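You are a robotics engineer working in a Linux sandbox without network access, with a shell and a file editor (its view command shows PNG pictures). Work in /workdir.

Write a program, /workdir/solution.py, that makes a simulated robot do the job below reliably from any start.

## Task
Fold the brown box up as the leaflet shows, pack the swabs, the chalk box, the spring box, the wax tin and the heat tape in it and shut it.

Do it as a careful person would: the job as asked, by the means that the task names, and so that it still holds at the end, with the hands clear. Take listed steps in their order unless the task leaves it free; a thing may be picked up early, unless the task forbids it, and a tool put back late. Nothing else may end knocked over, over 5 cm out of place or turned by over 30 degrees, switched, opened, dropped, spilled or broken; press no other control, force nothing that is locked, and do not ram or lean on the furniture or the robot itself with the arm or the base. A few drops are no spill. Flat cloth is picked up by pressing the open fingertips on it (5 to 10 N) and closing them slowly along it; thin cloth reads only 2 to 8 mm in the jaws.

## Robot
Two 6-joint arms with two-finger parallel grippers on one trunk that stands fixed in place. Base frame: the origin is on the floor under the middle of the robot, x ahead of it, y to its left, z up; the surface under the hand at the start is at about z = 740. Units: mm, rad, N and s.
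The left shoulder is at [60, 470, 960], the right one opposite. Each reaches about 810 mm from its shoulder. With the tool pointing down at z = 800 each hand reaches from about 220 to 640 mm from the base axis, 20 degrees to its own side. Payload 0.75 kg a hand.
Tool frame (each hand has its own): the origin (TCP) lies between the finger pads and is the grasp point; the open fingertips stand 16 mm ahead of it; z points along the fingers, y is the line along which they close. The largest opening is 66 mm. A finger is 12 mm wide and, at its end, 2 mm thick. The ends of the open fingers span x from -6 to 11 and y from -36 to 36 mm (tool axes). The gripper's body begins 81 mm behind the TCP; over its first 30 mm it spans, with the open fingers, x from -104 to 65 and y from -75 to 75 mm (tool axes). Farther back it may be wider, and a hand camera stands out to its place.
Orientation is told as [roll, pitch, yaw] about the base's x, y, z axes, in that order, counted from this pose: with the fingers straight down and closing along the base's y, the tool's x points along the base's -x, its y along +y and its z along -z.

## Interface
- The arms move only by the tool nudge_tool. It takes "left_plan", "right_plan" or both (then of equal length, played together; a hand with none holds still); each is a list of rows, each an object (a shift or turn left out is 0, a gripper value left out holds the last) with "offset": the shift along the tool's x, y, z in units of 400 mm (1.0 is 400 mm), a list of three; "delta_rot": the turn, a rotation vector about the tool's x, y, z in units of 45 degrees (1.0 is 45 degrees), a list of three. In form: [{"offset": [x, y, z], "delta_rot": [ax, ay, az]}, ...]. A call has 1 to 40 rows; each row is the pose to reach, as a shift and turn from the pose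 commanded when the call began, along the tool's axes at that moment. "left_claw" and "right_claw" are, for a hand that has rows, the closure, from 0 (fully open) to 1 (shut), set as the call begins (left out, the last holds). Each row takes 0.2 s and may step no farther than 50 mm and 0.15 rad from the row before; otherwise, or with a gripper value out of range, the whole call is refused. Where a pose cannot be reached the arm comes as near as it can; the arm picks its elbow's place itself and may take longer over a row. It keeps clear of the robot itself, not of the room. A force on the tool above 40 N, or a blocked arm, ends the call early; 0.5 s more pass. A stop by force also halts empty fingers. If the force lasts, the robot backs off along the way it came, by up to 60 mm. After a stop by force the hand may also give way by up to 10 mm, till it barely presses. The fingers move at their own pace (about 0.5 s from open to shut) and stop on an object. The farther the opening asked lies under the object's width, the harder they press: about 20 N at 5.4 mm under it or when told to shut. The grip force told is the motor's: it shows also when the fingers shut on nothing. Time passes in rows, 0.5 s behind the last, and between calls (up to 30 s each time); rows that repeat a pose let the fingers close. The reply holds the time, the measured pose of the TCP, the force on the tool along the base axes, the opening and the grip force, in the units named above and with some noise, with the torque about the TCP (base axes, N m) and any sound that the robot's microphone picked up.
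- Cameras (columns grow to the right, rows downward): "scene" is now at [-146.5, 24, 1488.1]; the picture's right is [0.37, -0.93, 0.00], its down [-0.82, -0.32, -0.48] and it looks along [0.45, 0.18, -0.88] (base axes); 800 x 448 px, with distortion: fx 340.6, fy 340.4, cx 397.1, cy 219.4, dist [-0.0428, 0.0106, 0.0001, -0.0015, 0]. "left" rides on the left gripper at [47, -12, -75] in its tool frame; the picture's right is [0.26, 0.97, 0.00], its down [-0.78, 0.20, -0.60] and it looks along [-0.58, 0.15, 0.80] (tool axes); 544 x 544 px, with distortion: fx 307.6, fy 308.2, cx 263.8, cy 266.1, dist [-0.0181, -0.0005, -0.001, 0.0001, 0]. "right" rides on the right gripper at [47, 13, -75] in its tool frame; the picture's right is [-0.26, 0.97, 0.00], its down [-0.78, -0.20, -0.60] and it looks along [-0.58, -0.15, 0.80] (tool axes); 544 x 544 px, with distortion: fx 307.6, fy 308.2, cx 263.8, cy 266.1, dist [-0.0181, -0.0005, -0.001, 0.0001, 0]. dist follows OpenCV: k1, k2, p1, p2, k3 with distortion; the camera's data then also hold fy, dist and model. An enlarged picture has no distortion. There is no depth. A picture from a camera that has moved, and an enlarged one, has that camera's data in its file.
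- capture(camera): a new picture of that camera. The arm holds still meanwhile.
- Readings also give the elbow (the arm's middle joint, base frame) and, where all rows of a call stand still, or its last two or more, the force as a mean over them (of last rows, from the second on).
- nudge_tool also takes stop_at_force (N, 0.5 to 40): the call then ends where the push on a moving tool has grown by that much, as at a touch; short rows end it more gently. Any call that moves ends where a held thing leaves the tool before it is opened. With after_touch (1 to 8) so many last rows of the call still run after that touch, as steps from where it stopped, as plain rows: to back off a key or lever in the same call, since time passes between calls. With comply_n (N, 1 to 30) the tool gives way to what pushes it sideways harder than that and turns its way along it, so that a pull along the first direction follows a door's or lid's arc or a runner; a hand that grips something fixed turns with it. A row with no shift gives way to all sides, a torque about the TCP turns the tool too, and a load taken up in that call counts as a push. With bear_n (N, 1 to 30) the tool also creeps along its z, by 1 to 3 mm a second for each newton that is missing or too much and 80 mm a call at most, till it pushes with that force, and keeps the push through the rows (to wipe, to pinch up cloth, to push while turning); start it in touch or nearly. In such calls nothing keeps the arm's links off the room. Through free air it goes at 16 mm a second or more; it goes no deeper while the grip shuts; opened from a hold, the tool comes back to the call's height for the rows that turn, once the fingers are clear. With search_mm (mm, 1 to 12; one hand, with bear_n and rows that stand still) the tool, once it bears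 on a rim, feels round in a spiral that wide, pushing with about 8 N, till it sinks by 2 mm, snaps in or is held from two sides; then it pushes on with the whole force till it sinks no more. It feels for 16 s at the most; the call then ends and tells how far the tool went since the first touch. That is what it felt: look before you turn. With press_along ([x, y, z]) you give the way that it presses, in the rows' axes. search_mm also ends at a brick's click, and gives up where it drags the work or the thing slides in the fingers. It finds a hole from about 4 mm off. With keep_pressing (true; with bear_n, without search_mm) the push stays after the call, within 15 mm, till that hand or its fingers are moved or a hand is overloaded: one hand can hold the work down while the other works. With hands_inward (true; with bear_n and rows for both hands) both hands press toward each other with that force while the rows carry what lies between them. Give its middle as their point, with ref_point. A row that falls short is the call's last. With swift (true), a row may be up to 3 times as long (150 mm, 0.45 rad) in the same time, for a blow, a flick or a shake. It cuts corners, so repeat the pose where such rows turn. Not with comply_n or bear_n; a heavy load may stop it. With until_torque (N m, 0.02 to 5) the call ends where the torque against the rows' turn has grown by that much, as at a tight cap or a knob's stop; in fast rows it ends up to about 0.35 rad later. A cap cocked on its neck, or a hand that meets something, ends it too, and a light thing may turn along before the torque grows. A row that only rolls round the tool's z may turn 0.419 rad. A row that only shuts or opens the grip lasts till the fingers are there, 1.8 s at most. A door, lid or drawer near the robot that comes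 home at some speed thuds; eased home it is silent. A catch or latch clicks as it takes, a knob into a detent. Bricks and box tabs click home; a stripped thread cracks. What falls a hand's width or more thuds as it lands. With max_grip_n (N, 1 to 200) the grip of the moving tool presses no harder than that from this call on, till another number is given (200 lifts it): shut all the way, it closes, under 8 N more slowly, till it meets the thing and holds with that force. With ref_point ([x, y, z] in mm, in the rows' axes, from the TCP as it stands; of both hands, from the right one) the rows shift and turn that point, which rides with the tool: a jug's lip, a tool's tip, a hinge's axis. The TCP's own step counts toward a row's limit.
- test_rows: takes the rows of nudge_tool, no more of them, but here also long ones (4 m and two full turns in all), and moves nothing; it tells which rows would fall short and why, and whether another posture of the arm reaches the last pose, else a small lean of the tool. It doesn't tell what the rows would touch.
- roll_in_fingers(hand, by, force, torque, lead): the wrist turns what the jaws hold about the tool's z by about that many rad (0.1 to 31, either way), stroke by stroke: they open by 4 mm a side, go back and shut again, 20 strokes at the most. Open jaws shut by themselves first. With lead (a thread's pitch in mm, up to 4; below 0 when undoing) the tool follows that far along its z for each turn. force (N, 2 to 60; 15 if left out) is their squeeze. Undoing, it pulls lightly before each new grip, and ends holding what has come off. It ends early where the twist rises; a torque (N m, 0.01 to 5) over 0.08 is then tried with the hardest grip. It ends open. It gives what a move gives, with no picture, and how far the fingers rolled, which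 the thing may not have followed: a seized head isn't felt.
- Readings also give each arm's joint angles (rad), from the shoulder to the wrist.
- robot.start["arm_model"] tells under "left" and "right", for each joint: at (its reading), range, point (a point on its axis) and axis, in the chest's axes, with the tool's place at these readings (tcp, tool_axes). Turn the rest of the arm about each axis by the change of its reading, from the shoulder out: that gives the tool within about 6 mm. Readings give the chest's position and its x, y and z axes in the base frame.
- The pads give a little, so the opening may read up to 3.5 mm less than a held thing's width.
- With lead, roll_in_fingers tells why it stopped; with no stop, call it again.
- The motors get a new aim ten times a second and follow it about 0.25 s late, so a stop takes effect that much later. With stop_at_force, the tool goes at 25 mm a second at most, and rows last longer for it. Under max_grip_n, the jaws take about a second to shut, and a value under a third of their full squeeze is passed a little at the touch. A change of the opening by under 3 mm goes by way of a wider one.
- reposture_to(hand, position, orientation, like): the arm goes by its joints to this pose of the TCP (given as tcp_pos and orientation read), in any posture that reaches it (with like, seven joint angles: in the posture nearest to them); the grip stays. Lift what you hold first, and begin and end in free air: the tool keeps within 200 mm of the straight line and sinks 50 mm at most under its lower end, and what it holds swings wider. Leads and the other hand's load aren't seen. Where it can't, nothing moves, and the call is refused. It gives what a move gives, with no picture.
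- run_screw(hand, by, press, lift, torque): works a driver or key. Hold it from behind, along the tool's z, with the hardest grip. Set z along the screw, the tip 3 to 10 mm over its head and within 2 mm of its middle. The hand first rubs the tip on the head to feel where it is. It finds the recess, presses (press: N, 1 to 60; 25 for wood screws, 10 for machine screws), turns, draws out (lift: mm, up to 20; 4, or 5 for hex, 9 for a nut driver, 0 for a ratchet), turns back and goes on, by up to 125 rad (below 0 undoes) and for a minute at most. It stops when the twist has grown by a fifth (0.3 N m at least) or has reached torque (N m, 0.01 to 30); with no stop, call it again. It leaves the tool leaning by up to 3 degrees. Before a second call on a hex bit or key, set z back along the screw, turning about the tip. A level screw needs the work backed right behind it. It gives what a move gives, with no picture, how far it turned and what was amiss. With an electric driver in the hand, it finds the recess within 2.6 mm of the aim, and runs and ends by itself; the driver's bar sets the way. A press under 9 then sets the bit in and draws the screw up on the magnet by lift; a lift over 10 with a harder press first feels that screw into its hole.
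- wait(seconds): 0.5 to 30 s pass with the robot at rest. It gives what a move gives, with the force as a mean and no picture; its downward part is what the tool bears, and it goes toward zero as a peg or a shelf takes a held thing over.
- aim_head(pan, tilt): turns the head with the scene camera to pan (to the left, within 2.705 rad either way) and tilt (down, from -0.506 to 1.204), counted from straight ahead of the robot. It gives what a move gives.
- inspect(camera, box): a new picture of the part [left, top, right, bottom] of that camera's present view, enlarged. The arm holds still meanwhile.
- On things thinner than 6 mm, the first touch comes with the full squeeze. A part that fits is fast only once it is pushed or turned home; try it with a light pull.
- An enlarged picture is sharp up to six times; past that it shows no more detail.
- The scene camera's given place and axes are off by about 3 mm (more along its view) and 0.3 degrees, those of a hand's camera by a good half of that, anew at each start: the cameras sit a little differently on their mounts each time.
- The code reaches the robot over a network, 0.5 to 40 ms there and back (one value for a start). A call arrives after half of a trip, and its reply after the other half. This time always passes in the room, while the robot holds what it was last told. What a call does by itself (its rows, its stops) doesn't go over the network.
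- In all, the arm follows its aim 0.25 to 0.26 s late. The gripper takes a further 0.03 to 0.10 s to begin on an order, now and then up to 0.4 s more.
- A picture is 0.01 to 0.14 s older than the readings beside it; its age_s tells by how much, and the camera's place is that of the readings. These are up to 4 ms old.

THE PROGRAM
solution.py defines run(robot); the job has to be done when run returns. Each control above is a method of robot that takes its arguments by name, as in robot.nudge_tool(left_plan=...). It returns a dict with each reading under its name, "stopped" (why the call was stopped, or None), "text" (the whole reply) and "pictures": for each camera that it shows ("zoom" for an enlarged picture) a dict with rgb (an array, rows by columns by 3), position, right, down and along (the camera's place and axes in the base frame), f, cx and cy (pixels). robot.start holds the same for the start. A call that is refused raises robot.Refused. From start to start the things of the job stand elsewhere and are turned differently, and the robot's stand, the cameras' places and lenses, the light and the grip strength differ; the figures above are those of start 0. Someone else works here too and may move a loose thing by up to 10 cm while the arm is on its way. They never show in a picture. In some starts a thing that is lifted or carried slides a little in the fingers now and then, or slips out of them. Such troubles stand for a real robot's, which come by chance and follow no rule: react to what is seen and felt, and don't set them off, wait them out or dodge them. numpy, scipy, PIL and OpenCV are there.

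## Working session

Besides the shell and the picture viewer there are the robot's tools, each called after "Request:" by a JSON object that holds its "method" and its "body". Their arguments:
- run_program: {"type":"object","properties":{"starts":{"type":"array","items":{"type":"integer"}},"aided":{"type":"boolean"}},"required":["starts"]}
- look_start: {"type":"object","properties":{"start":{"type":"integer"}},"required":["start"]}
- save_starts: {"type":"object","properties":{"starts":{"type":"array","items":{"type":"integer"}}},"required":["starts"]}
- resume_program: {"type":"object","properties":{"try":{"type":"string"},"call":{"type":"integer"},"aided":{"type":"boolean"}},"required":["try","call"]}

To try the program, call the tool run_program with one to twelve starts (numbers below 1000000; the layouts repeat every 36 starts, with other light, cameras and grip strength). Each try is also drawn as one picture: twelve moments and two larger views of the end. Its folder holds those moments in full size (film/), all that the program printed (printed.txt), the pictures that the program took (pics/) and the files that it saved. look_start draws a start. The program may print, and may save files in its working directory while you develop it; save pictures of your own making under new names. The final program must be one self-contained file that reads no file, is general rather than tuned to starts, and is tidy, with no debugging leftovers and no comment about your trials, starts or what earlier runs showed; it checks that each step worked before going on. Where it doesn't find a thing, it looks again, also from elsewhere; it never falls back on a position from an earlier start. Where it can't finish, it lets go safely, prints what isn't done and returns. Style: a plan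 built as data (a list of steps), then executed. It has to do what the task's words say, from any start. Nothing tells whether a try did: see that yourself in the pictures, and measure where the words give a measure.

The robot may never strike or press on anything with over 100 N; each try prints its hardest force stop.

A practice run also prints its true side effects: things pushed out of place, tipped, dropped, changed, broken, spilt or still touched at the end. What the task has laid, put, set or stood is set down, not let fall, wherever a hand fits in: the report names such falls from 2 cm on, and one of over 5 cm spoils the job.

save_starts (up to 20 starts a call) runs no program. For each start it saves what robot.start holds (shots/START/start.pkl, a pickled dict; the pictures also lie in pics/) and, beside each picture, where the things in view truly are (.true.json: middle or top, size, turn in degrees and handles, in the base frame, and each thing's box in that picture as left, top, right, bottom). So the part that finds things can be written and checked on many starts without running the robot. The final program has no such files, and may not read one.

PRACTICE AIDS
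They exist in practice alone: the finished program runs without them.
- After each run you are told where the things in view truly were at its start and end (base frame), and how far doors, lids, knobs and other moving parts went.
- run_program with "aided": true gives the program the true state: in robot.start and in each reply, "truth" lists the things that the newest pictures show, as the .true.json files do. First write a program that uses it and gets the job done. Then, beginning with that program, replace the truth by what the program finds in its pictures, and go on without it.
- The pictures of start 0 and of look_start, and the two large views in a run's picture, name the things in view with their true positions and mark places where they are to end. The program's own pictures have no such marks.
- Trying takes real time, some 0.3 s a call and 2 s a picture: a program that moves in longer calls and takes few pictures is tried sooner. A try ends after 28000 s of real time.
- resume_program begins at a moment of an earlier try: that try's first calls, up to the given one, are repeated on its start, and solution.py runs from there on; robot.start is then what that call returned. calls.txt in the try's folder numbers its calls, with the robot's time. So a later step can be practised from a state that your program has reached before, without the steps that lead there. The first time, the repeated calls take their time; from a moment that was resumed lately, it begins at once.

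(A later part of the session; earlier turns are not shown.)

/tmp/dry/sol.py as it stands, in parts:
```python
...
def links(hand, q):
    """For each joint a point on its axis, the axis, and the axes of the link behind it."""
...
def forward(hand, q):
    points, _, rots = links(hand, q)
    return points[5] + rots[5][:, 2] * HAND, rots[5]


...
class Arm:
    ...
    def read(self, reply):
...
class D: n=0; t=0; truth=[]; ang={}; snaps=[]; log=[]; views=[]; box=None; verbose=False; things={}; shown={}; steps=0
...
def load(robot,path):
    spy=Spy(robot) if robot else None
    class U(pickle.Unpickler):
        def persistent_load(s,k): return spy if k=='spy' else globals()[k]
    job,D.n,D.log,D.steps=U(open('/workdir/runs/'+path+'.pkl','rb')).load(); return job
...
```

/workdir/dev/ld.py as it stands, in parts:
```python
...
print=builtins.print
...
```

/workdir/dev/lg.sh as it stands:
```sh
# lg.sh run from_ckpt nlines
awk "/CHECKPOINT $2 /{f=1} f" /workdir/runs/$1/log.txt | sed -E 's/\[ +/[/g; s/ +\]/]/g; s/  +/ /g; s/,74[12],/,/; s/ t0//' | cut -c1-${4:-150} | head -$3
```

```bash
cd /workdir && cat src/s5_fold.py
```

```text
# ---------------------------------------------------------------- folding

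SIDES_POSE = (414, -212, 0)        # here the right hand reaches both side walls
ROLL_X = 18                        # where the left hand rolls the front wall; it leaves room for the right one


def easiest(arm, place, rot):
    """The tool axes, or the same with the fingers swapped, whichever twists the wrist less."""
    options = [(abs(q[5]), k) for k in (1, -1) for q in [arm.posture(place, rot * (k, k, 1))] if q is not None]
    if not options:
        raise Unreachable(f'the {arm.name} hand cannot reach {np.round(place)}')
    return rot * (min(options)[1], min(options)[1], 1)


def hover(job, arm, pose_for, width=OPEN, unsure=()):
    """Goes to pose_for() and measures the box from there; follows it if it has been moved meanwhile."""
    for _ in range(3):
        arm.travel(*pose_for(), width=width)
        if job.track(arm, unsure) < 15:
            return
    raise Failed('the box does not stay in its place')


def pin(job, arm, x, y, lean, toward, force=17, width=OPEN):
    """Holds a flat part of the box down with both fingertips, side by side across the box."""
    def pose(z):
        yaw = job.box.pose[2] + toward
        return job.box.at(x, y, z), downward(yaw, lean, yaw)

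    arm.work_with()
    if arm.push.any():
        if norm(arm.pose[0] - pose(CARD)[0]) < 25:
            return
        lift_off(arm)
    hover(job, arm, lambda: pose(80), width)
    arm.press(*pose(CARD + 5 * sind(lean)), force)


def lift_off(arm, height=80):
    arm.shift(Z * (TABLE + height - arm.aim[0][2]), speed=120, push=0 * Z)


def slide_blank(job, slack=14):
    """Slides the flat box, with two fingertips on its middle, to where the far side wall is in reach."""
    arm = job.right
    for _ in range(4):
        way = np.r_[SIDES_POSE[:2] - job.box.pose[:2], 0] - X * (8 + 0.9 * max(job.box.pose[2], 0))
        if abs(way[0]) < slack and abs(way[1]) < 2 * slack:
            return
        pin(job, arm, 0, -70, 0, 0, force=10)
        arm.shift(way, push=arm.push + 3 * unit(way))
        lift_off(arm)
        job.box.pose[:2] += way[:2]
        job.track(arm)
    raise Failed('the flat box does not slide into reach')


class Crease:
    """The right hand's work on an outer panel that is hinged to a part lying flat.

    Places are (out, up) from the crease; a roll tilts the hand about the crease, over the flat part.
    """

    def __init__(self, job, name, spot, length):
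        self.job, self.arm, self.name, self.spot, self.length = job, job.right, name, np.r_[spot, 0], length
        self.arm.work_with()
        self.side = 1
        self.side = np.sign(easiest(self.arm, self.at(0, 20), self.rot(0))[:, 1] @ self.out)

    @property
    def out(self):
        return self.job.box.rot @ PANELS[self.name][2]

    @property
    def angle(self):
        return self.job.box.angles[self.name]

    def at(self, out, up):
        return self.job.box.at(*self.spot) + self.out * out + Z * up

    def rot(self, roll):
        return frame(self.out * sind(roll) - Z * cosd(roll), self.side * (self.out * cosd(roll) + Z * sind(roll)))

    def pose(self, out, up, roll):
        return self.at(out, up), self.rot(roll)

    def measure(self, expected, *unknown):
        self.job.box.angles[self.name] = expected
        self.job.track(self.arm, (self.name,), unknown)

    def stroke(self, first, roll):
        """One fingertip holds the flat part down while the other takes the panel up by its edge."""
        arm, middle, flat = self.arm, self.length + 3 - OPEN / 2, self.angle < 6
        arm.work_with()
        arm.move(self.pose(middle + 3, 30, first))
        arm.press(*self.pose(middle, 1.8, first), 24)
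        arm.shift(-3 * self.out, width=28, push=arm.push - 4 * self.out, grip=13 if flat else 9)
        arm.work_with(-self.side * (arm.width / 2 + 1))
        heel = arm.aim[0] - self.out * (0 if flat else 4)
        arm.move((heel, self.rot(roll)), spin=22)
        self.job.wait(1)
        arm.stay(push=-5 * Z)
        arm.move((heel + 8 * Z, self.rot(0.6 * roll)), width=OPEN, push=0 * Z)
        arm.work_with()
        arm.move(self.pose(self.length - 25, 55, 0), grip=200, spin=40)
        self.measure(12 if flat else 31)

    def prise(self, enough):
        """Raises the panel stroke by stroke till it stays above the angle `enough`."""
        hover(self.job, self.arm, lambda: self.pose(self.length - 25, 80, 0))
        for first in (-2, -2, -2, -4, -3, -5, -2, -4, -3):
            if self.angle > enough:
                return
            self.stroke(*((first, 22) if self.angle < 6 else (-2, 43)))
        raise Failed(f'the {self.name} does not come up')

    def grip(self):
        """Takes the raised panel between the jaws; the working point is then on the crease."""
        arm, height = self.arm, self.length * sind(self.angle)
        if self.angle > 60:
            up = self.length - 22
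            arm.approach(self.pose(5, up, -10))
            arm.stay(width=0)
        else:
            out, up = self.length * cosd(self.angle) - 0.27 * height + 4, self.length - height + 3
            arm.work_with(self.side * (out / 2 + 5))
            arm.approach(self.pose(out + 11, 35, -15), self.pose(out + 3, 12, -15), self.pose(out, 3, -15), width=out + 11)
            arm.work_with()
            arm.stay(width=0)
            arm.move(self.pose(8, up, -10), speed=30)
        check(arm.width > 1, f'the {self.name} is not between the jaws')
        arm.work_with(z=up)

    def let_go(self):
        self.arm.work_with()
        self.arm.move(self.pose(-5, self.length - 5, 10), self.pose(-15, 90, 0), width=OPEN, spin=40, push=0 * Z)


def fold_side(job, name):
    """Raises a side wall, draws the box straight by it, and bends it far enough over to stay up."""
    slide_blank(job, 22)
    crease, arm = Crease(job, name, (PANELS[name][1][0], -40), 48.2), job.right
    crease.prise(24)
    crease.grip()
    job.box.pose = np.array(SIDES_POSE, float)
    arm.approach(crease.pose(0, 2.5, 0))
    arm.move(crease.pose(0, 2.5, 48), push=-6 * Z)
    job.wait(8)
    arm.move(crease.pose(0, 2.5, 0), spin=40, push=0 * Z)
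    crease.let_go()
    crease.measure(78)
    check(crease.angle > 65, f'the {name} does not stay up')


def hold_blank(job, name):
    """The left hand holds the front flap down, out of the way of the work on this panel."""
    if not job.left.push.any():
        slide_blank(job, 22)
    pin(job, job.left, 58 if 'near' in name else -40, 180, 35, -90)


def square_up(job, name):
    """Presses a side wall inward with the shut fingertips, so far that it springs back to a right angle."""
    hold_blank(job, name)
    crease, arm = Crease(job, name, PANELS[name][1][:2], 48.2), job.right

    def pose(angle):
        return crease.pose(41 * cosd(angle) + 4 * sind(angle), 1.5 + 41 * sind(angle) - 1.5 * cosd(angle), 0)

    hover(job, arm, lambda: crease.pose(22, 85, 0), width=0)
    for force in (22, 23, 26):
        arm.approach(crease.pose(22, 85, 0), crease.pose(22, 42, 0))
        arm.move(*[pose(angle) for angle in np.linspace(85, 153, 7)], speed=40)
        arm.stay(push=-force * Z - 5 * crease.out)
        job.wait(5)
        arm.move(pose(120), crease.pose(-10, 85, 0), push=0 * Z)
        crease.measure(90, *(name.replace('side', ear) for ear in ('front ear', 'back ear')))
        if crease.angle > 88.5:
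            return
    raise Failed(f'the {name} does not stay upright')


def fold_ear(job, name):
    """Takes an upright ear between the jaws and turns it inward about its crease, so far that it stays square."""
    arm, (across, along), over, rest = job.right, np.sign(PANELS[name][1][:2]), 157, 91

    def pose(angle, up=25):
        way = job.box.rot @ (-across * sind(angle), along * cosd(angle), 0)
        return job.box.at(108 * across, 93.2 * along, up) + 44 * way, frame(way * 0.18 - Z, across * np.cross(way, Z))

    hold_blank(job, name)
    start = job.box.angles[name]
    arm.work_with()
    hover(job, arm, lambda: pose(start, 85), width=38)
    arm.approach(pose(start))
    arm.stay(width=0)
    check(arm.width > 1, f'the {name} is not between the jaws')
    arm.move(*[pose(angle) for angle in np.linspace(start, over, 12)], spin=42)
    job.wait(5 if across < 0 else 10)
    check(arm.width > 1, f'the {name} has slipped from the jaws')
    arm.move(*[pose(angle) for angle in np.linspace(over - 10, rest, 5)], spin=42)
    job.box.angles[name] = rest
    arm.move(pose(rest, 85), width=38, speed=90)
    if along > 0:
        arm.shift(-90 * Y, speed=150)


def leaning(job, lean, way=-1):
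    """Tool axes that close along the box, with the fingers leaning toward its lid or (`way` 1) its front."""
    return downward(job.box.pose[2], lean, job.box.pose[2] + 90 * way)


def on_edge(job, panels, angles, lean, depth=13, flank=24):
    """The pose with a fingertip on the outside of the last of the panels, `depth` from its free edge.

    While the panel lies flatter than the finger's face, which slants by `flank`, that edge rests on the face.
    """
    box = Box(job.box.pose, {**job.box.angles, **dict(zip(panels, angles))})
    (rot, shift), (_, _, away, outline) = box.frames()[panels[-1]], PANELS[panels[-1]]
    slope = max(sum(angles), 90 + flank - lean)
    x, y, z = rot[:, 1] * outline[1, 1] + shift - depth * (cosd(slope) * box.rot @ away + sind(slope) * Z)
    return np.array([x, y, max(z, TABLE + 3)]), leaning(job, lean, -away[1])


def on_finger(job, panels, angles):
    """Like on_edge, for the pad of the lower finger of an open hand."""
    return on_edge(job, panels, angles, 56, 28, 0)


def hold_floor(job):
    pin(job, job.right, 0, -58, 35, 90, force=20, width=36)


def slide_box(job):
    """The right hand drags the box to where it will be packed and goes on holding its floor down."""
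    arm, pose = job.right, job.packing_pose

    def lean(angle, force):
        yaw = job.box.pose[2] + 90
        arm.move((arm.aim[0], downward(yaw, angle, yaw)), push=-8 * Z)
        arm.accept_place()
        arm.stay(push=-force * Z)

    hold_floor(job)
    if norm(pose - job.box.pose) < 12:
        return
    lean(-12, 10)
    for _ in range(3):
        before, (place, rot) = job.box, arm.aim
        if norm(pose - before.pose) < 10:
            break
        job.box = Box(pose, before.angles)
        spin = job.box.rot @ before.rot.T
        goal = job.box.at(0, 0) + spin @ (place - before.at(0, 0))
        arm.move((goal, spin @ rot), push=-10 * Z + 4 * unit(goal - place), speed=50)
        arm.accept_place()
        arm.stay(push=-10 * Z)
        job.track()
    lean(35, 20)
    check(norm(pose - job.box.pose) < 20, 'the box does not slide to its place')


def raise_front(job):
    """The right hand tilts the box by a side wall; a left finger goes under the front wall and takes it up."""
    if job.box.angles['front wall'] > 30:
        return
    arm, side = job.left, Crease(job, 'near side', (-106.5, 30), 48.2)
    if arm.push.any():
        lift_off(arm)
    arm.work_with(OPEN / 2)
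    arm.travel(job.box.at(0, 235, 75), leaning(job, 56), width=OPEN)
    hover(job, side.arm, lambda: side.pose(5, 85, -10), width=40)
    side.grip()
    side.arm.move(side.pose(-4, 55, 10), speed=40)
    place, rot = on_finger(job, FRONT, (12, 0, 0))
    arm.approach((place + 55 * job.box.rot[:, 1], rot))
    arm.move((place, rot), speed=40)
    side.arm.move(side.pose(0, 3, 0), speed=40)
    side.let_go()
    hold_floor(job)
    arm.move(*[on_finger(job, FRONT, (front, 10, 5)) for front in range(10, 91, 10)], speed=45)
    job.wait(2)
    arm.move(*[on_finger(job, FRONT, (front, 0, 0)) for front in (80, 60, 40, 30)], speed=80)
    arm.shift(60 * job.box.rot[:, 1] + 25 * Z, speed=80)
    job.box.angles.update(zip(FRONT, (42, 6, 3)))
    job.track(arm, FRONT[:2], FRONT[:1])
    arm.shift(150 * Y + 50 * Z, speed=150)
    check(job.box.angles['front wall'] > 30, 'the front wall does not stay up')


def curl_front(job, width=50):
    """The inner finger of the left hand rights the front wall and rolls the inner wall over the ears."""
    arm, ahead = job.left, job.box.rot[:, 1]
    arm.work_with(-width / 2 - 1)
    hover(job, arm, lambda: (job.box.at(ROLL_X, 190, 100), leaning(job, 25)), width, FRONT)
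    start, curl = job.box.angles['front wall'], job.box.angles['wall top'] + job.box.angles['inner wall']

    def pose(front, bend, lean, depth, off=0):
        bend = max(bend, curl)
        top = min(0.83 * bend, 90)
        place, rot = on_edge(job, FRONT, (front, top, bend - top), lean, depth)
        return place + ROLL_X * job.box.rot[:, 0] + off * ahead, rot

    arm.approach(pose(start, curl, 25, 17, off=12))
    arm.move(*[pose(front, curl + 14, 25, 17) for front in np.linspace(start, 90, 5)], speed=45, push=-2 * ahead)
    arm.move(*[pose(90, bend, 34 - 0.23 * bend, 15) for bend in np.linspace(38, 106, 7)],
             speed=30, push=-4 * Z - 2 * ahead)
    arm.move(*[pose(90, 90 + bend, 12 - bend / 6, 16 - bend / 8) for bend in (25, 35, 45, 55, 65, 70)],
             speed=30, push=-8 * Z + 2 * ahead)
    arm.work_with()


def catch_front(job, width=42):
    """Takes up a roll that has sprung back: the outer finger rights the wall, the inner one bends it down."""
    arm = job.left

    def pose(y, z, lean):
        return job.box.at(ROLL_X, y, z), leaning(job, lean)

    arm.work_with(width / 2)
    hover(job, arm, lambda: pose(175, 85, 40), width, FRONT)
    arm.move(pose(137, 30, 40), pose(98, 30, 40), pose(98, 26, 12), speed=30)
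    arm.work_with()
    arm.move(pose(87, 14, 4), width=32, push=-8 * Z)


def roll_front(job):
    """Rolls the inner wall over the ears and presses it against them with the left jaws."""
    slide_box(job)
    arm = job.left
    (catch_front if job.box.angles['wall top'] + job.box.angles['inner wall'] > 72 else curl_front)(job)
    arm.move((job.box.at(ROLL_X, 88, 10), leaning(job, 0)), width=0, push=0 * Z)
    for lean in (14, 0) * 7:      # rocking frees the tabs where they catch on the floor
        push = job.box.rot[:, 1] * (7 if arm.width > 16 else 0)
        arm.move((job.box.at(ROLL_X, 92, 10), leaning(job, lean)), width=0, push=push)
        if arm.width < 11 and not lean:
            break
    check(7.3 < arm.width < 11, 'the inner wall does not lie against the ears')
    arm.stay(push=-4 * Z)
    job.box.angles.update(zip(FRONT, (90, 70, 110)))


def seat_tabs(job):
    """While the left jaws hold the double wall shut, the right fingertips press its top and so the tabs home."""
    arm, holder = job.right, job.left

    def pose(z, y=91):
        return job.box.at(-80 - 0.5 * (z - 54), y, z), downward(job.box.pose[2] + 90, 27, job.box.pose[2])

    def home():
        return job.sounds.count('click') >= 2

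    if not home() and not holder.push.any():
        roll_front(job)
    if arm.push.any():
        lift_off(arm, 100)
    if not home():
        arm.travel(*pose(100, -30), width=0)
        hover(job, arm, lambda: pose(72, 55), width=0)
        arm.move(pose(62, 85))
        arm.press(*pose(54), 22)
        holder.stay(width=0, grip=6)
        holder.stay(width=30, grip=200)
        arm.move(pose(68), push=0 * Z)
        arm.move(pose(78, 45), pose(100, -40), speed=100)
    if holder.push.any():
        holder.stay(width=30, push=0 * Z)
        lift_off(holder, 85)
    check(home(), 'the tabs have not clicked home')
    job.box.angles.update({**dict(zip(FRONT, (90, 85, 95))), 'near side': 89, 'far side': 89})
```

```bash
cd /workdir && cat src/s1_kin.py; for s in 14 16 18 19; do echo == $s; sh dev/lg.sh 084_start$s c13 22 170 | grep -v "park+\|draw_back"; done
```

```text
"""Folds the mailer box, packs the five things into it and shuts it (units: mm, degrees, N, s)."""
import re
from collections import namedtuple
from contextlib import suppress
from itertools import product

import cv2
import numpy as np
from scipy.ndimage import map_coordinates
from scipy.optimize import least_squares
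from scipy.spatial import cKDTree
from scipy.spatial.transform import Rotation

TABLE = 740.0
X, Y, Z = np.eye(3)


class Failed(Exception):
    """A step did not have the effect that it should have."""


class Unreachable(Failed):
    """No posture of the arm gives the pose."""


def check(holds, complaint):
    if not holds:
        raise Failed(complaint)


# ---------------------------------------------------------------- geometry

def sind(a):
    return np.sin(np.radians(a))


def cosd(a):
    return np.cos(np.radians(a))


def norm(v):
    return float(np.linalg.norm(v))


def unit(v):
    return np.asarray(v, float) / norm(v)


def wrap(angle, period=360):
    return (angle + period / 2) % period - period / 2


def exp_rot(vector):
    return cv2.Rodrigues(np.asarray(vector, float))[0]


def log_rot(matrix):
    return Rotation.from_matrix(matrix).as_rotvec()


def turn(axis, degrees):
    return exp_rot(np.radians(degrees) * np.asarray(axis, float))


def frame(z, y):
    """Tool axes with the fingers along z that close along (about) y."""
    z = unit(z)
    x = unit(np.cross(y, z))
    return np.array([x, np.cross(z, x), z]).T


# ---------------------------------------------------------------- kinematics (joints in rad)

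SIDE = {'left': -1, 'right': 1}
SHOULDER = {'left': np.array([60., 470, 960]), 'right': np.array([60., -470, 960])}
UPPER_ARM, FOREARM, HAND = np.array([60., 0, 300]), 300.0, 199.7
JOINT_LOW = np.array([-0.9, -1.815, 0.3, -3.054, -1.8326, -3.054])
JOINT_HIGH = np.array([1.6, 1.2217, 3.0, 3.054, 2.199, 3.054])
LINK_MASSES = [(1, (20.7, 0, 226.5), 0.79), (2, (0, 0, 105.7), 0.32), (3, (0, 0, -48.7), 0.41),
               (4, (0, 0, 46.7), 0.115), (5, (-20, 0, 110), 0.6)]
FINGERS_DOWN = np.diag([-1., 1, -1])


def links(hand, q):
    """For each joint a point on its axis, the axis, and the axes of the link behind it."""
    point, rot, out = SHOULDER[hand], np.eye(3), []
    roll = SIDE[hand] * Z
    for angle, axis, link in zip(q, (roll, Y, Y, roll, Y, roll), (0 * Z, 0 * Z, UPPER_ARM, FOREARM * Z, 0 * Z, 0 * Z)):
        point = point + rot @ link
        rot = rot @ exp_rot(axis * angle)
        out.append((point, rot @ axis, rot))
    return [np.array(part) for part in zip(*out)]


def forward(hand, q):
    points, _, rots = links(hand, q)
    return points[5] + rots[5][:, 2] * HAND, rots[5]


def jacobian(hand, q, lever=0 * Z):
    """Jacobian of the point that lies at `lever` (tool axes) from the TCP."""
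    points, axes, rots = links(hand, q)
    return np.vstack([np.cross(axes, points[5] + rots[5] @ (HAND * Z + lever) - points).T, axes.T])


def inverse(hand, tcp, rot):
    """The elbow-up posture with little forearm roll that reaches the pose, or None."""
    wrist = tcp - rot[:, 2] * HAND - SHOULDER[hand]
    far, upper, side = norm(wrist), norm(UPPER_ARM), SIDE[hand]
    if not 50 < far < upper + FOREARM - 0.5:
        return None
    waist, kink = np.arctan2(wrist[1], wrist[0]), np.arctan2(UPPER_ARM[0], UPPER_ARM[2])
    lean = np.arctan2(norm(wrist[:2]), wrist[2]) - np.arccos((upper**2 + far**2 - FOREARM**2) / (2 * upper * far))
    bend = np.pi - np.arccos((upper**2 + FOREARM**2 - far**2) / (2 * upper * FOREARM))
    m = (exp_rot(Z * waist) @ exp_rot(Y * (lean + bend))).T @ rot
    flip = 1 if m[0, 2] > -0.3 * abs(m[1, 2]) else -1
    q = np.array([side * waist, lean - kink, bend + kink, side * np.arctan2(flip * m[1, 2], flip * m[0, 2]),
                  flip * np.arccos(np.clip(m[2, 2], -1, 1)), side * np.arctan2(flip * m[2, 1], -flip * m[2, 0])])
    return q if np.all(q >= JOINT_LOW) and np.all(q <= JOINT_HIGH) else None


def gravity_torque(hand, q):
    points, axes, rots = links(hand, q)
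    torque = np.zeros(6)
    for k, centre, mass in LINK_MASSES:
        arm = points[k] + rots[k] @ centre - points[:k + 1]
        torque[:k + 1] += (np.cross(arm, -9.81e-3 * mass * Z) * axes[:k + 1]).sum(1)
    return torque


== 14
CHECKPOINT c13 329 575 B382,-35,3 nS=90 FW=90 WT=71 IW=109 nF=90 fF=90 nB=90 fB=91
330 577 lift_off+1 r e [-2.5 -3. -8.7] z91.3 w 36.1 F [1 1 -7] o19 B382,-36,3 
331 580 seat_tabs+15 r e [-0.4 -0.3 0.1] z100.1 w 0.0 F [0 -1 3] o17 B382,-36,3 
332 582 hover+3 r e [-0.5 1.5 -1.5] z70.5 w 0.0 F [-3 -13 2] o18 B382,-36,3 
334 582 track [379.3 -38.8 2.8] [190 27] [40 13] | B382,-36,3 
335 584 seat_tabs+17 r e [-0.4 0. 0.5] z62.5 w 0.0 F [-3 -14 1] o17 B382,-36,3 
336 585 seat_tabs+18 r e [-0.7 -0.3 0.9] z58.9 w 0.0 F [-4 -14 2] o16 B382,-37,3 
337 587 seat_tabs+18 r e [-1.4 -1.5 -0.2] z52.8 w 0.0 F [-1 -2 18] o15 B382,-37,3 WT=73 IW=107
!! 338 None ["right hand out of reach, approached as far as the arm can: row 1 (row 1: the arm would meet the robot's body; short by 4.0 mm and 0.0 rad)"]
338 588 seat_tabs+18 r e [0. 0. 0.] z52.7 w 0.0 F [-1 -1 19] B382,-37,3 
Could not press its tabs into the slots: a move ended early: out of reach.
349 606 track [380.2 -33.3 2.9] fw=91/nan wt=65/nan iw=39/nan [374 12] | B383,-32,3 
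350 611 hover+3 r e [-0.2 -3.6 -0.8] z79.2 w 36.1 F [1 -1 4] B383,-32,3 
352 611 track [381.5 -32.4 2.9] [321 9] [30 23] | B383,-32,3 
== 16
CHECKPOINT c13 325 558 B386,-41,3 nS=90 FW=90 WT=75 IW=106 nF=90 fF=90 nB=90 fB=89
326 560 lift_off+1 r e [-2.7 -2.7 -8.3] z91.7 w 36.0 F [0 1 -8] o16 B386,-42,3 
327 563 seat_tabs+15 r e [-0.9 -3.1 -2.] z98.0 w 0.0 F [0 -5 2] o15 B386,-42,3 
328 565 hover+3 r e [-1.4 -0.1 -2.] z70.0 w 0.0 F [-2 -12 1] o14 B387,-42,3 
330 565 track [383.1 -42.5 2.7] [241 19] [38 15] | B387,-42,3 
331 567 seat_tabs+17 r e [-0.7 0.4 -0.7] z61.3 w 0.0 F [-3 -15 2] o13 B387,-43,3 
332 568 seat_tabs+18 r e [-1.4 -0.4 -0.7] z57.3 w 0.0 F [-3 -14 3] o14 B387,-43,3 
333 570 seat_tabs+18 r e [0.5 0.9 -0.2] z57.8 w 0.0 F [-3 -12 2] o13 B387,-43,3 
!! 334 None ["right hand out of reach, approached as far as the arm can: row 3 (row 3: the arm would meet the robot's body; short by 15.0 mm and 0.035 rad)"]
334 571 seat_tabs+18 r e [0. 0. 0.] z53.1 w 0.0 F [2 7 10] B387,-43,3 
Could not press its tabs into the slots: a move ended early: out of reach.
345 589 track [380.9 -40.3 3.3] fw=89/nan wt=12/nan iw=0/nan [471 20] | B384,-41,4 
346 594 hover+3 r e [1.8 -0.4 -0.] z80.0 w 36.0 F [2 1 4] B384,-41,4 
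348 594 track [382.4 -40.1 3.3] [412 19] [13 39] | B384,-41,4 
== 18
CHECKPOINT c13 289 508 B376,-49,3 nS=90 FW=90 WT=72 IW=108 nF=90 fF=90 nB=90 fB=90
290 509 lift_off+1 r e [-2.9 -2. -8.1] z91.9 w 35.9 F [0 0 -8] o11 B376,-50,2 
291 513 seat_tabs+15 r e [-1.5 1.6 -0.1] z99.9 w 0.0 F [1 1 4] o11 B376,-50,2 
292 514 hover+3 r e [0.6 0.3 -0.8] z71.2 w 0.0 F [-3 -13 2] o10 B376,-51,2 
294 514 track [380.4 -44.6 2.2] [230 29] [36 4] | B376,-51,2 
295 516 seat_tabs+17 r e [0.2 0.1 0.3] z62.3 w 0.0 F [-4 -16 2] o9 B376,-51,2 
296 518 seat_tabs+18 r e [-0.3 1. 0.6] z58.6 w 0.0 F [-4 -15 3] o10 B376,-51,2 
!! 297 None ["right hand out of reach, approached as far as the arm can: row 3 (row 3: the arm would meet the robot's body; short by 8.0 mm and 0.017 rad)"]
297 519 seat_tabs+18 r e [0. 0. 0.] z53.0 w 0.0 F [2 7 14] B376,-51,2 
Could not press its tabs into the slots: a move ended early: out of reach.
308 537 track [383.5 -49.8 2.6] fw=52/nan wt=63/nan iw=52/nan [432 11] | B380,-56,2 
309 542 hover+3 r e [1.2 -1.8 0.6] z80.6 w 36.0 F [1 1 4] B380,-56,2 
311 542 track [385.1 -45.9 2.6] [375 6] [44 18] | B380,-56,2 
312 546 pin+12 r e [-1.2 -0.8 -0.8] z9.1 w 36.0 F [-7 -6 5] B380,-56,2 
== 19
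CHECKPOINT c13 290 521 B377,-35,5 nS=89 FW=90 WT=72 IW=108 nF=90 fF=90 nB=90 fB=90
291 523 lift_off+1 r e [-1.2 -2.5 -7.5] z92.5 w 35.6 F [0 1 -8] o15 B377,-36,5 
292 526 seat_tabs+15 r e [-0.3 0.2 0.8] z100.8 w 0.0 F [1 1 3] o15 B377,-36,5 
293 528 hover+3 r e [-2.2 -1.4 0.1] z72.1 w 0.0 F [-3 -14 2] o15 B377,-36,5 
295 528 track [380. -39.7 4.5] [193 24] [2 2] | B377,-36,5 
296 530 seat_tabs+17 r e [-0.6 -0.5 -0.5] z61.5 w 0.0 F [-3 -15 2] o14 B377,-36,5 
297 531 seat_tabs+18 r e [-0.3 0.1 -0.4] z57.6 w 0.0 F [-4 -15 2] o14 B377,-36,5 
!! 298 None ["right hand out of reach, approached as far as the arm can: row 2 (row 2: the arm would meet the robot's body; short by 5.0 mm and 0.017 rad)"]
298 532 seat_tabs+18 r e [0. 0. 0.] z56.9 w 0.0 F [-2 -6 12] B377,-36,5 
Could not press its tabs into the slots: a move ended early: out of reach.
309 552 track [378. -37.7 4.6] fw=90/nan wt=13/nan iw=0/nan [416 35] | B376,-34,5 
310 557 hover+3 r e [-0.4 -1.1 -1.5] z78.5 w 36.0 F [1 0 3] B376,-34,5 
312 557 track [380.3 -37.5 4.6] [354 31] [10 50] | B376,-34,5 
313 560 pin+12 r e [0.5 -0.1 -0.1] z9.7 w 36.0 F [-7 -6 5] B376,-34,5 
```

```bash
cd /workdir && grep -h -o "(row [0-9]*: [a-z' ]*" runs/*/log.txt runs/*/printed.txt 2>/dev/null | sed 's/row [0-9]*//' | sort | uniq -c; for r in runs/079_* runs/081_* runs/083_* runs/084_*; do echo $r $(grep -A6 "seat_tabs+15" $r/log.txt | grep track | cut -c1-45 | tr '\n' ' ') $(grep -c "would meet" $r/log.txt); done; cat src/s4_job.py
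```

```text
     13 (: the arm would meet the other arm
     16 (: the arm would meet the robot's body
runs/079_start0 0
runs/079_start1 296 521 track [381.9 -39.9 -0.4] [158 7] 0
runs/079_start2 315 553 track [380.2 -40.4 0. ] [222 4] 0
runs/079_start4 275 482 track [380. -43.3 0.2] [191 12] 0
runs/079_start5 298 528 track [379.1 -38.6 -0.2] [176 10] 0
runs/079_start7 322 600 track [386.9 -45.6 1. ] [223 13] 0
runs/081_start10 454 749 track [382.9 -42.1 -0.4] [233 74] 2
runs/081_start11 330 573 track [381.1 -39.6 -2.2] [168 3] 413 704 track [378.6 -38.3 -11.1] [130 3] 416 706 track [377. -33.5 -15. ] [128 16] 0
runs/081_start12 307 551 track [381.5 -44.1 0.3] [243 92] 1
runs/081_start13 312 543 track [382.4 -39.5 -1.9] [256 94] 0
runs/081_start8 344 613 track [385.6 -41.4 -1.4] [229 7] 0
runs/081_start9 318 567 track [389.4 -45.9 -1.6] [236 10] 3
runs/083_start10 447 734 track [388.3 -48.5 -0.5] [264 103] 0
runs/084_start14 334 582 track [379.3 -38.8 2.8] [190 27] 1
runs/084_start15 0
runs/084_start16 330 565 track [383.1 -42.5 2.7] [241 19] 1
runs/084_start17 309 553 track [381.9 -35.7 4.8] [209 22] 344 612 track [379. -32.8 4.1] [199 18] 2
runs/084_start18 294 514 track [380.4 -44.6 2.2] [230 29] 1
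runs/084_start19 295 528 track [380. -39.7 4.5] [193 24] 330 587 track [377.8 -38.3 4.3] [189 30] 2
# ---------------------------------------------------------------- finding the box

PARKED = np.array([0.0, -0.15, 1.75, 0, 1.5, 0])
HEAD = {'pan': -0.15, 'tilt': 0.92}
FRONT, BACK = ('front wall', 'wall top', 'inner wall'), ('back wall', 'lid', 'flap')
CHAINS = [{'back wall': range(0, 91, 6), 'lid': range(0, 91, 6)},      # creases that are searched together
          {'front wall': (0, 25, 46, 52, 58, 90), 'wall top': range(0, 66, 13), 'inner wall': range(0, 66, 13)}]


def downward(yaw, lean=0.0, toward=0.0):
    """Tool axes with the fingers down, closing across `yaw`, and pointing `lean` degrees to the bearing `toward`."""
    return turn((sind(toward), -cosd(toward), 0), lean) @ turn(Z, yaw) @ FINGERS_DOWN


def bearing(arm, place):
    way = place - SHOULDER[arm.name]
    return np.degrees(np.arctan2(way[1], way[0]))


def fingertip_error(arm, views):
    """How far (tool y and z) the open fingers' ends lie from where the arm's camera should see them."""
    light = np.percentile([view.rgb.mean(-1) for view in views], 70, axis=0)
    place, axes = arm.camera
    ends, steps = [], np.linspace(-5, 5, 101)
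    for side in (-1, 1):
        ys = side * (OPEN / 2 - steps)
        local = (np.array([[FINGERTIPS + (x, y, 0) for x in (-1.5, 0, 1.5)] for y in ys]) - place) @ axes
        pixels = views[0].centre + views[0].f * local[..., :2] / local[..., 2:]
        profile = map_coordinates(light, pixels.T[::-1], order=1).mean(0)
        ends.append(ys[np.argmax(profile > (profile[:10].mean() + profile[-10:].mean()) / 2)])
    middle = FINGERTIPS + Y * np.mean(ends)
    return np.clip(place + (middle - place) * OPEN / (ends[1] - ends[0]) - FINGERTIPS, -5, 5) * (0, 1, 1)


class Job(Rig):
    """The robot and what it knows of the box."""

    def __init__(self, robot):
        super().__init__(robot)
        self.box = self.overview = self.table = None
        self.things = things_to_pack()

    @property
    def packing_pose(self):
        """Where the left hand reaches all over the box."""
        inward = max(0, self.table[:, 0].min() - 285)
        return np.array([378 + inward, -38 + 0.6 * inward, 0], float)

    def obstacles(self, arm):
        """Points on all that the arm must keep clear of."""
        other = self.other(arm)
        return np.vstack([other.hull_at(other.q)] + ([self.box.surface()] if self.box else [])
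                         + [thing.outline(z=thing.height) for thing in self.things.values() if thing.pose is not None])

    def park(self, arm):
        arm.work_with()
        if arm.pose[0][2] < TABLE + 110:
            arm.shift(Z * (TABLE + 130 - arm.pose[0][2]), speed=150, push=0 * Z)
        if np.abs(arm.goal - PARKED).max() > 0.05:
            arm.swing(PARKED)

    def close_up(self, points):
        """An enlarged picture of the points from the head."""
        pixels = self.overview.project(points)
        size = np.array(self.overview.card.shape[::-1])
        return self.look(part=np.r_[np.clip(pixels.min(0) - 14, 0, size - 40), np.clip(pixels.max(0) + 14, 40, size)])

    def track(self, arm=None, unsure=(), unknown=()):
        """Measures the box anew from the head and the arm's hand, and returns how far it has moved.

        The angles of the panels in `unsure` are refined, those of the panels in `unknown` are searched for.
        """
        before = self.box
        options = [before] + [before.bent(name, angle) for name in unknown for angle in (0, 45)]
        views = [self.close_up(np.vstack([option.rims() for option in options]))] + ([self.look(arm)] if arm else [])
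        box = self._fitted(before, views, unsure, unknown)
        good, bad = sum(view.votes(box) for view in views)
        if good < 60 + 2.5 * bad:
            moved = Box(search_box(self.look(), before, before.pose[2] + np.arange(-45, 46, 3))[1], before.angles)
            views[0] = self.close_up(np.vstack([before.rims(), moved.rims()]))
            box = max(before, box, self._fitted(moved, views, unsure, unknown),
                      key=lambda option: sum(view.votes(option) for view in views) @ (1, -1))
            good, bad = sum(view.votes(box) for view in views)
            check(good > 40 + 1.3 * bad, 'the box does not look as it should')
        self.box = box
        return float(np.linalg.norm(box.rims() - Box(before.pose, box.angles).rims(), axis=1).mean())

    def _fitted(self, box, views, unsure, unknown):
        searches = ([chain for chain in CHAINS if set(chain) <= set(unknown)]
                    + [{name: range(-78 if 'ear' in name else 0, 118, 3)} for name in unknown if name not in FRONT[1:]])
        for search in searches:
            options = [Box(box.pose, {**box.angles, **dict(zip(search, angles))}) for angles in product(*search.values())]
            box = max(options, key=lambda bent: sum(view.likeness(bent) for view in views)
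                      - sum(abs(bent.angles[name] - box.angles[name]) for name in search))
        unsure = (*unknown, *unsure)
        names = [name for name, angle in box.angles.items() if name in unsure or abs(angle) > 5]

        def model(change):
            self.place_camera(views[0])
            views[0].place = views[0].place + np.r_[change[3:5], 0]
            return Box(box.pose + change[:3], {**box.angles, **{n: box.angles[n] + c for n, c in zip(names, change[5:])}})

        spread = [15, 15, 5, 1.5, 1.5] + [25 if name in unsure else 2 for name in names]
        fitted = model(fit_outline(views, model, spread, (14, 10, 7, 5, 3, 2, 1.5, 1)))
        return Box(fitted.pose, {**box.angles, **{name: fitted.angles[name] for name in unsure}})

    def vantage(self, arm, height, yaw, lean, toward):
        """The posture with this height and attitude (counted from the arm's own bearing) that shows the blank best."""
        arm.work_with()
        outline = self.box.rims(self.overview.silhouette(self.box)[0])
        options = []
        for waist in SIDE[arm.name] * np.arange(-15, 66, 5):
            rot = downward(waist + yaw, lean, waist + toward)
            for radius in range(300, 700, 25):
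                place = SHOULDER[arm.name] * (1, 1, 0) + (radius * cosd(waist), radius * sind(waist), TABLE + height)
                body, q = place - 110 * rot[:, 2], arm.posture(place, rot)
                if q is not None and max(place[0], body[0]) < 510 and body[0] > (220 if body[2] > 950 else 300):
                    eye, axes = arm.camera_at(q)
                    x, y, z = ((outline - eye) @ axes).T
                    seen = (np.abs(x) < 0.8 * z) & (y > -0.8 * z) & (y < 0.2 * z - np.abs(x))
                    options.append((np.sum(z[seen] ** -0.7), tuple(q)))
        return np.array(max(options)[1])


def table_outline(view):
    """The outline of the part of the table top that the arms can reach."""
    cells = np.stack(np.meshgrid(np.arange(200, 760, 4), np.arange(-600, 500, 4)), -1)
    bare = view.from_above(view.table & (view.light > 0.62) | view.card, cells, TABLE) > 0.5
    _, blobs = cv2.connectedComponents(cv2.morphologyEx(bare.astype(np.uint8), cv2.MORPH_OPEN, np.ones((9, 9))))
    largest = 1 + np.argmax(np.bincount(blobs.ravel())[1:])
    return cv2.convexHull(cells[blobs == largest].astype(np.float32))[:, 0]


def find_blank(job):
    """Looks over the table with both arms out of the way and finds the flat box."""
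    for arm in job.arms:
        job.park(arm)
    job.call('aim_head', **HEAD)
    job.overview = job.look()
    score, pose = search_box(job.overview, Box((420, -200, 0)), range(-180, 180, 4))
    if score < 0.45:
        raise Failed('the flat box is not in view')
    job.box = Box(pose)
    view = job.close_up(job.box.rims())
    job.box = Box(pose + fit_outline([view], lambda change: Box(pose + change), (10, 10, 3), (8, 5, 3, 2, 1)))
    job.table = table_outline(job.overview)


def calibrate(job):
    """Measures the errors of the joint readings and cameras, with the flat box as the pattern."""
    find_blank(job)
    box, views = job.box, [job.close_up(job.box.rims())]
    for arm in job.arms:
        side = SIDE[arm.name]
        for height, yaw, lean, toward in ((150, 0, 50, 0), (110, 0, 10, 0), (120, 50, 25, 70), (130, 130, 25, 0),
                                          (240, 60, 5, 180), (130, -50, 20, -60)):
            arm.swing(job.vantage(arm, height, side * yaw, lean, side * toward), width=OPEN)
            arm.stay()
            views.append(job.look(arm))
        job.park(arm)

    def model(change):
        job.head_error = change[3:9]
        for hand, own in zip(job.arms, change[9:].reshape(2, 4, 3)):
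            hand.offsets = np.radians(own[:2].ravel())
            hand.camera = CAMERA_PLACE[hand.name] + own[2], exp_rot(np.radians(own[3])) @ CAMERA_AXES[hand.name]
        for each in views:
            job.place_camera(each)
        return Box(box.pose + change[:3])

    spread = [10, 10, 2] + [3] * 3 + [0.3] * 3 + ([2, 1, 1, 4, 3, 3] + [1.5, 1.5, 2] + [0.15] * 3) * 2
    job.box = model(fit_outline(views, model, spread, (20, 20, 14, 10, 7, 5, 3, 2, 1.5, 1, 1)))
    for arm in job.arms:
        own = [view for view in views if view.camera == arm.name]
        if sum(view.votes(job.box) @ (1, -6) < 0 for view in own) > 2:
            job.box = model(np.zeros(len(spread)))
            raise Failed(f'the pictures from the {arm.name} hand do not fit the flat box')
        arm.tips = FINGERTIPS + fingertip_error(arm, own)
```

```bash
cd /workdir && sh dev/lg.sh 084_start15 c12 60 170 | grep -v "park+\|draw_back"; sh dev/lg.sh 084_start19 c12 22 150 | grep -v "park+\|draw_back"
```

```text
CHECKPOINT c12 271 492 B417,-211,0 nS=89 fS=88 FW=47 nF=90 fF=90 nB=90 fB=91
272 496 lean+2 r e [-4.2 -1.9 -1.1] z3.9 w 35.7 F [-9 -6 6] B414,-213,0 
273 497 lean+4 r e [0.1 0.1 -0.4] z3.5 w 35.7 F [7 6 9] B414,-213,0 
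274 501 slide_box+21 r e [3.1 -3.7 -0.7] z3.2 w 36.0 F [-6 -15 16] B391,-55,2 FW=43
275 502 slide_box+23 r e [0.1 -0.2 -0.] z3.2 w 36.0 F [0 -2 16] B391,-55,2 
276 502 track [383.7 -54.8 2.2] [218 39] | B391,-55,2 
277 504 slide_box+21 r e [4.4 -4. 0.4] z3.5 w 36.0 F [-5 -17 16] B388,-43,2 
278 505 slide_box+23 r e [0.1 -0.1 -0.2] z3.4 w 36.0 F [6 6 15] B388,-43,2 
279 505 track [381.6 -42.7 1.9] [211 29] | B388,-43,2 
280 508 lean+2 r e [0.7 -1.8 1.9] z5.5 w 36.0 F [0 -1 16] B388,-42,2 
281 509 lean+4 r e [0.1 -0. -0.1] z5.3 w 36.0 F [3 2 16] B388,-42,2 
282 511 hover+3 l e [1.1 -0.4 1.] z101.0 w 50.0 F [5 -2 -6] o16 B388,-42,2 
284 511 track [382.7 -41.6 1.9] fw=41/43 wt=1/1 iw=3/1 [269 8] [32 3] | B388,-42,2 
285 514 curl_front+13 l e [-1.8 0.6 0.5] z52.3 w 50.0 F [-6 5 5] o15 B388,-42,2 
286 515 curl_front+13 l e [0.4 -0.2 -1.5] z50.3 w 50.0 F [-8 5 4] o15 B388,-42,2 
287 516 curl_front+13 l e [0.1 -0.9 -0.8] z51.0 w 50.0 F [9 -5 -8] o16 B388,-42,2 
288 519 curl_front+14 l e [0.7 1.9 -1.1] z82.4 w 49.3 F [-9 12 3] o16 B388,-42,2 FW=90 WT=10 IW=7
289 522 curl_front+15 l e [2. -0.2 0.1] z43.0 w 49.7 F [-8 12 6] o15 B388,-43,2 WT=92 IW=12 nF=93 fF=93
290 524 curl_front+17 l e [-3.1 -3.2 -2.3] z11.9 w 51.1 F [-6 4 8] o16 B388,-43,2 nS=90 WT=98 IW=58 fF=91
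!! 291 stopped in row 2 (right hand): the force on the tool passed its limit at 40 N (the reading []
291 525 roll_front+5 l e [0. 0. 0.] z13.6 w 22.0 F [8 -10 2] B386,-38,3 FW=89 WT=95 IW=65 nF=90 fF=90
Could not roll it over: a move ended early: stopped in row 2 (right hand): the force on the tool passed its limit at 40 N (the readings are from after the stop); the comm
303 546 track [383. -45.8 0.7] fw=52/nan wt=57/nan iw=28/nan [345 11] | B390,-46,1 
304 551 hover+3 r e [-0.3 0.2 -0.3] z79.7 w 36.0 F [1 0 3] B390,-46,1 
306 551 track [383.1 -45.9 0.8] [286 10] [17 32] | B390,-46,1 
307 554 pin+12 r e [-3.2 -1. -1.3] z8.5 w 36.0 F [-7 -6 6] B390,-46,1 
308 555 pin+12 r e [-0.3 1.3 -0.9] z9.0 w 36.0 F [-6 -6 4] B390,-46,1 
309 556 pin+12 r e [0.4 1. -0.] z9.9 w 36.0 F [8 6 -9] B390,-46,1 
310 557 pin+12 r e [-0.7 -0.7 0.5] z5.4 w 36.0 F [-2 0 20] B390,-46,1 
311 560 hover+3 l e [-0.1 0.2 0.1] z85.1 w 42.0 F [1 0 5] o20 B390,-46,1 
313 560 track [382.9 -44.1 0.8] fw=52/52 wt=54/53 iw=31/33 [247 9] [78 9] | B390,-46,1 
314 566 catch_front+9 l e [3.1 0.3 2.2] z28.2 w 42.0 F [-8 10 4] o20 B390,-46,1 FW=87 WT=75 IW=41
315 568 catch_front+11 l e [-4.7 1. -7.4] z6.6 w 32.9 F [-8 9 5] o19 B390,-46,1 WT=96 IW=62
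!! 316 stopped in row 2 (right hand): the force on the tool passed its limit at 40 N (the reading []
316 569 roll_front+5 l e [0. 0. 0.] z6.9 w 23.1 F [7 -9 3] B389,-45,1 WT=93 IW=68
Could not roll it over: a move ended early: stopped in row 2 (right hand): the force on the tool passed its limit at 40 N (the readings are from after the stop); the comm
328 589 track [386.7 -48.4 -0.2] fw=52/nan wt=62/nan iw=33/nan [342 10] | B394,-48,0 
329 594 hover+3 r e [-1.2 -1.3 -1.7] z78.3 w 36.0 F [1 1 4] B394,-48,0 
331 594 track [386.1 -48.4 -0.2] [286 9] [19 30] | B394,-48,0 
332 598 pin+12 r e [-1.6 0.3 -0.9] z9.0 w 36.0 F [-6 -5 6] B394,-48,0 
333 598 pin+12 r e [0.8 1. -0.7] z9.2 w 36.0 F [-2 -1 2] B394,-48,0 
334 600 pin+12 r e [-0.2 -0. 0.6] z5.4 w 36.0 F [0 0 18] B394,-48,0 
CHECKPOINT c12 265 478 B421,-206,3 nS=89 fS=88 FW=47 nF=90 fF=90 nB=90 fB=90
266 482 lean+2 r e [-4. -0.6 -0.9] z4.2 w 35.6 F [-9 -6 4] B420,-207,3 
267 482 lean+4 r e [0.2 0.2 -0.5] z3.7 w 35.6 F [7 6 7] B420,-207,3 
268 487 slide_box+21 r e [4.4 -2.4 1.6] z5.8 w 35.6 F [-5 -15 16] B382,-49,5 FW=43
269 488 slide_box+23 r e [0.1 -0.1 -0.2] z5.5 w 35.6 F [-7 -9 15] B382,-49,5 
270 488 track [383.6 -52.2 4.9] [253 51] | B382,-49,5 
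271 490 slide_box+21 r e [2.7 -1.4 0.3] z6.1 w 36.0 F [1 -6 12] B377,-37,5 
272 491 slide_box+23 r e [-0.3 0.2 -0.2] z5.9 w 36.0 F [-4 -8 14] B376,-37,5 
273 491 track [378.5 -40.5 4.6] [200 46] | B376,-37,5 
274 495 lean+2 r e [-0.1 -1.3 1.4] z7.5 w 35.6 F [-1 -3 15] B377,-36,5 
275 496 lean+4 r e [-0. -0. -0.2] z7.3 w 35.6 F [2 2 17] B377,-36,5 
276 498 hover+3 l e [-0.4 1. -0.5] z99.5 w 49.6 F [6 -3 -6] o16 B377,-36,5 
278 498 track [380.2 -40.9 4.6] fw=42/42 wt=-1/1 iw=4/1 [279 9] [27 2] | B377,-36,5 
279 500 curl_front+13 l e [-0.4 1.3 -0.5] z52.2 w 49.6 F [-6 4 4] o16 B377,-36,5 
280 504 curl_front+14 l e [0.4 1.8 -0.7] z83.0 w 49.0 F [-9 12 3] o17 B377,-36,5 FW=90 WT=9 IW=7
281 506 curl_front+15 l e [2.2 -0.5 1.5] z44.3 w 49.6 F [-6 11 6] o18 B377,-36,5 WT=91 IW=11 nF=94 fF=94
282 509 curl_front+17 l e [-1. -2.8 -1.6] z12.7 w 50.8 F [-3 3 9] o16 B377,-36,5 nS=90 WT=98 IW=58 nF=91 fF=91
283 510 roll_front+5 l e [-2.7 1.6 4.1] z14.1 w 22.0 F [-15 18 11] o18 B376,-34,5 FW=89 WT=96 IW=64 nF=90 fF=90
284 512 roll_front+8 l e [-1.8 -1.3 6.9] z16.9 w 18.6 F [3 -10 4] o19 B376,-34,5 WT=88 IW=74
285 513 roll_front+8 l e [-1.6 -1.5 5.6] z15.6 w 19.5 F [-10 5 10] o18 B376,-34,5 
286 515 roll_front+8 l e [-1.3 1. 5.9] z15.9 w 13.3 F [5 -12 3] o19 B377,-34,5 WT=70 IW=105
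287 516 roll_front+8 l e [-0.9 2. 4.] z14.0 w 11.2 F [-13 17 13] o18 B377,-35,5 FW=90 IW=107
```

```bash
cd /workdir && sh dev/lg.sh 084_start15 c12 140 170 | grep -v "park+\|draw_back" | tail -32; cd dev; cat > /tmp/t1.py <<'E'
from ld import *
import glob
for r in sorted(glob.glob('/workdir/runs/08[14]_*')):
    n=r.split('/')[-1]; txt=open(r+'/log.txt').read()
    ev=[int(m[1]) for m in re.finditer(r"!! (\d+) None.*robot's body",txt)]
    ok=[int(m[1]) for m in re.finditer(r"\n(\d+) \d+ seat_tabs\+18",txt)][-1:]
    last=sorted(glob.glob(r+'/c*.pkl'),key=os.path.getmtime)[-1].split('/')[-1][:-4]
    try: j=load(None,n+'/c16')
    except Exception as e: continue
    for e in D.log:
        if e[0] in ev+ok:
            P,_,R=links(e[1],e[4]); tcp=forward(e[1],e[4])[0]
            print(n,e[0],'BAD' if e[0] in ev else 'ok',e[1],'elbow',P[2],'wrist',P[5],'tcp',tcp,'grip',tcp-96*R[5][:,2]+75*R[5][:,1],'motor',tcp-120*R[5][:,2]-100*R[5][:,0])
E
PYTHONPATH=. python3 /tmp/t1.py
```

```text
334 600 pin+12 r e [-0.2 -0. 0.6] z5.4 w 36.0 F [0 0 18] B394,-48,0 
335 603 lean+2 r e [-1.9 -1.8 -1.5] z4.0 w 36.0 F [-10 -12 4] B393,-50,0 
336 604 lean+4 r e [0.2 0.3 -0.4] z3.6 w 35.7 F [8 8 9] B393,-50,0 
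337 606 slide_box+21 r e [3.1 -3.8 -0.4] z3.6 w 36.0 F [0 -10 13] B389,-44,0 
338 606 slide_box+23 r e [0. 0.1 -0.2] z3.4 w 36.0 F [0 -1 15] B388,-44,0 
339 606 track [381.4 -44.1 -0.1] [230 7] | B388,-44,0 
340 610 lean+2 r e [1.7 -1.1 2.] z5.6 w 36.4 F [0 -1 15] B389,-43,0 
341 611 lean+4 r e [-0. -0.2 -0.2] z5.4 w 36.4 F [0 1 16] B389,-43,0 
342 614 hover+3 l e [-1.1 0.5 -1.6] z83.4 w 42.3 F [-2 2 4] o16 B389,-43,0 
344 614 track [382.1 -41.6 -0.2] fw=51/50 wt=59/54 iw=37/43 [243 8] [75 11] | B389,-43,0 
345 621 catch_front+9 l e [2.3 2.1 1.6] z27.6 w 43.0 F [-9 12 5] o17 B389,-44,0 FW=82 WT=68 IW=54
346 623 catch_front+11 l e [-5. 1.5 -8.2] z5.8 w 32.2 F [-10 10 3] o16 B389,-44,0 FW=88 WT=85 IW=75
!! 347 stopped in row 2 (right hand): the force on the tool passed its limit at 40 N (the reading []
347 624 roll_front+5 l e [0. 0. 0.] z6.1 w 16.1 F [6 -6 0] B389,-45,0 WT=75 IW=96
Could not roll it over: a move ended early: stopped in row 2 (right hand): the force on the tool passed its limit at 40 N (the readings are from after the stop); the comm
359 644 track [383.9 -44.4 -0.7] fw=101/nan wt=31/nan iw=4/nan [318 29] | B391,-49,-1 
360 648 hover+3 r e [-0.2 -1.2 -0.9] z79.1 w 36.0 F [-1 -1 3] B391,-49,-1 
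362 648 track [383.4 -44.3 -0.7] [268 28] [17 32] | B391,-49,-1 
363 652 pin+12 r e [-1.2 0.6 -1.] z8.9 w 36.0 F [-6 -6 6] B391,-49,-1 
364 653 pin+12 r e [-1.3 1. -0.6] z9.2 w 36.0 F [-4 -2 4] B391,-49,-1 
365 654 pin+12 r e [-0.9 0.1 -0.8] z9.1 w 36.0 F [-5 -4 2] B391,-49,-1 
366 655 pin+12 r e [-1. -1. 0.4] z5.3 w 36.0 F [-2 -2 20] B391,-49,-1 
367 658 hover+3 l e [1. -0.7 0.4] z100.4 w 49.7 F [2 0 4] o19 B391,-49,-1 
369 658 track [385. -47.5 -0.7] fw=112/90 wt=43/70 iw=15/108 [239 6] [31 0] | B391,-49,-1 
370 662 curl_front+13 l e [-0.1 -0.2 0.4] z54.9 w 49.7 F [-10 9 3] o20 B391,-49,-1 
371 664 curl_front+14 l e [-3.6 -2.2 -0.7] z62.4 w 50.0 F [13 -10 -8] o19 B391,-49,-1 FW=76 WT=54 IW=63
372 667 curl_front+15 l e [-2.6 -6.7 14.5] z57.3 w 50.0 F [-12 14 21] o18 B391,-49,-1 FW=81
!! 373 stopped in row 5 (left hand): the force on the tool passed its limit at 40 N (the readings []
373 668 curl_front+17 l e [0. 0. 0.] z53.2 w 50.4 F [8 -9 6] B391,-49,-1 FW=76
Could not roll it over: a move ended early: stopped in row 5 (left hand): the force on the tool passed its limit at 40 N (the readings are from after the stop); the comma
FAILED 12 roll it over B391,-49,-1 nS=89 FW=76 WT=54 IW=63 nF=90 fF=90 nB=90 fB=90
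CHECKPOINT fail 373 668 B391,-49,-1 nS=89 FW=76 WT=54 IW=63 nF=90 fF=90 nB=90 fB=90Traceback (most recent call last):
  File "/tmp/t1.py", line 1, in <module>
    from ld import *
  File "/workdir/dev/ld.py", line 6, in <module>
    exec(compile(_src,'/tmp/dry/sol.py','exec'),globals()); open('/tmp/dry/sol.py','w').write(_src)
    ~~~~^^^^^^^^^^^^^^^^^^^^^^^^^^^^^^^^^^^^^^^^^^^^^^^^^^
  File "/tmp/dry/sol.py", line 7, in <module>
    import cv2
ModuleNotFoundError: No module named 'cv2'
```

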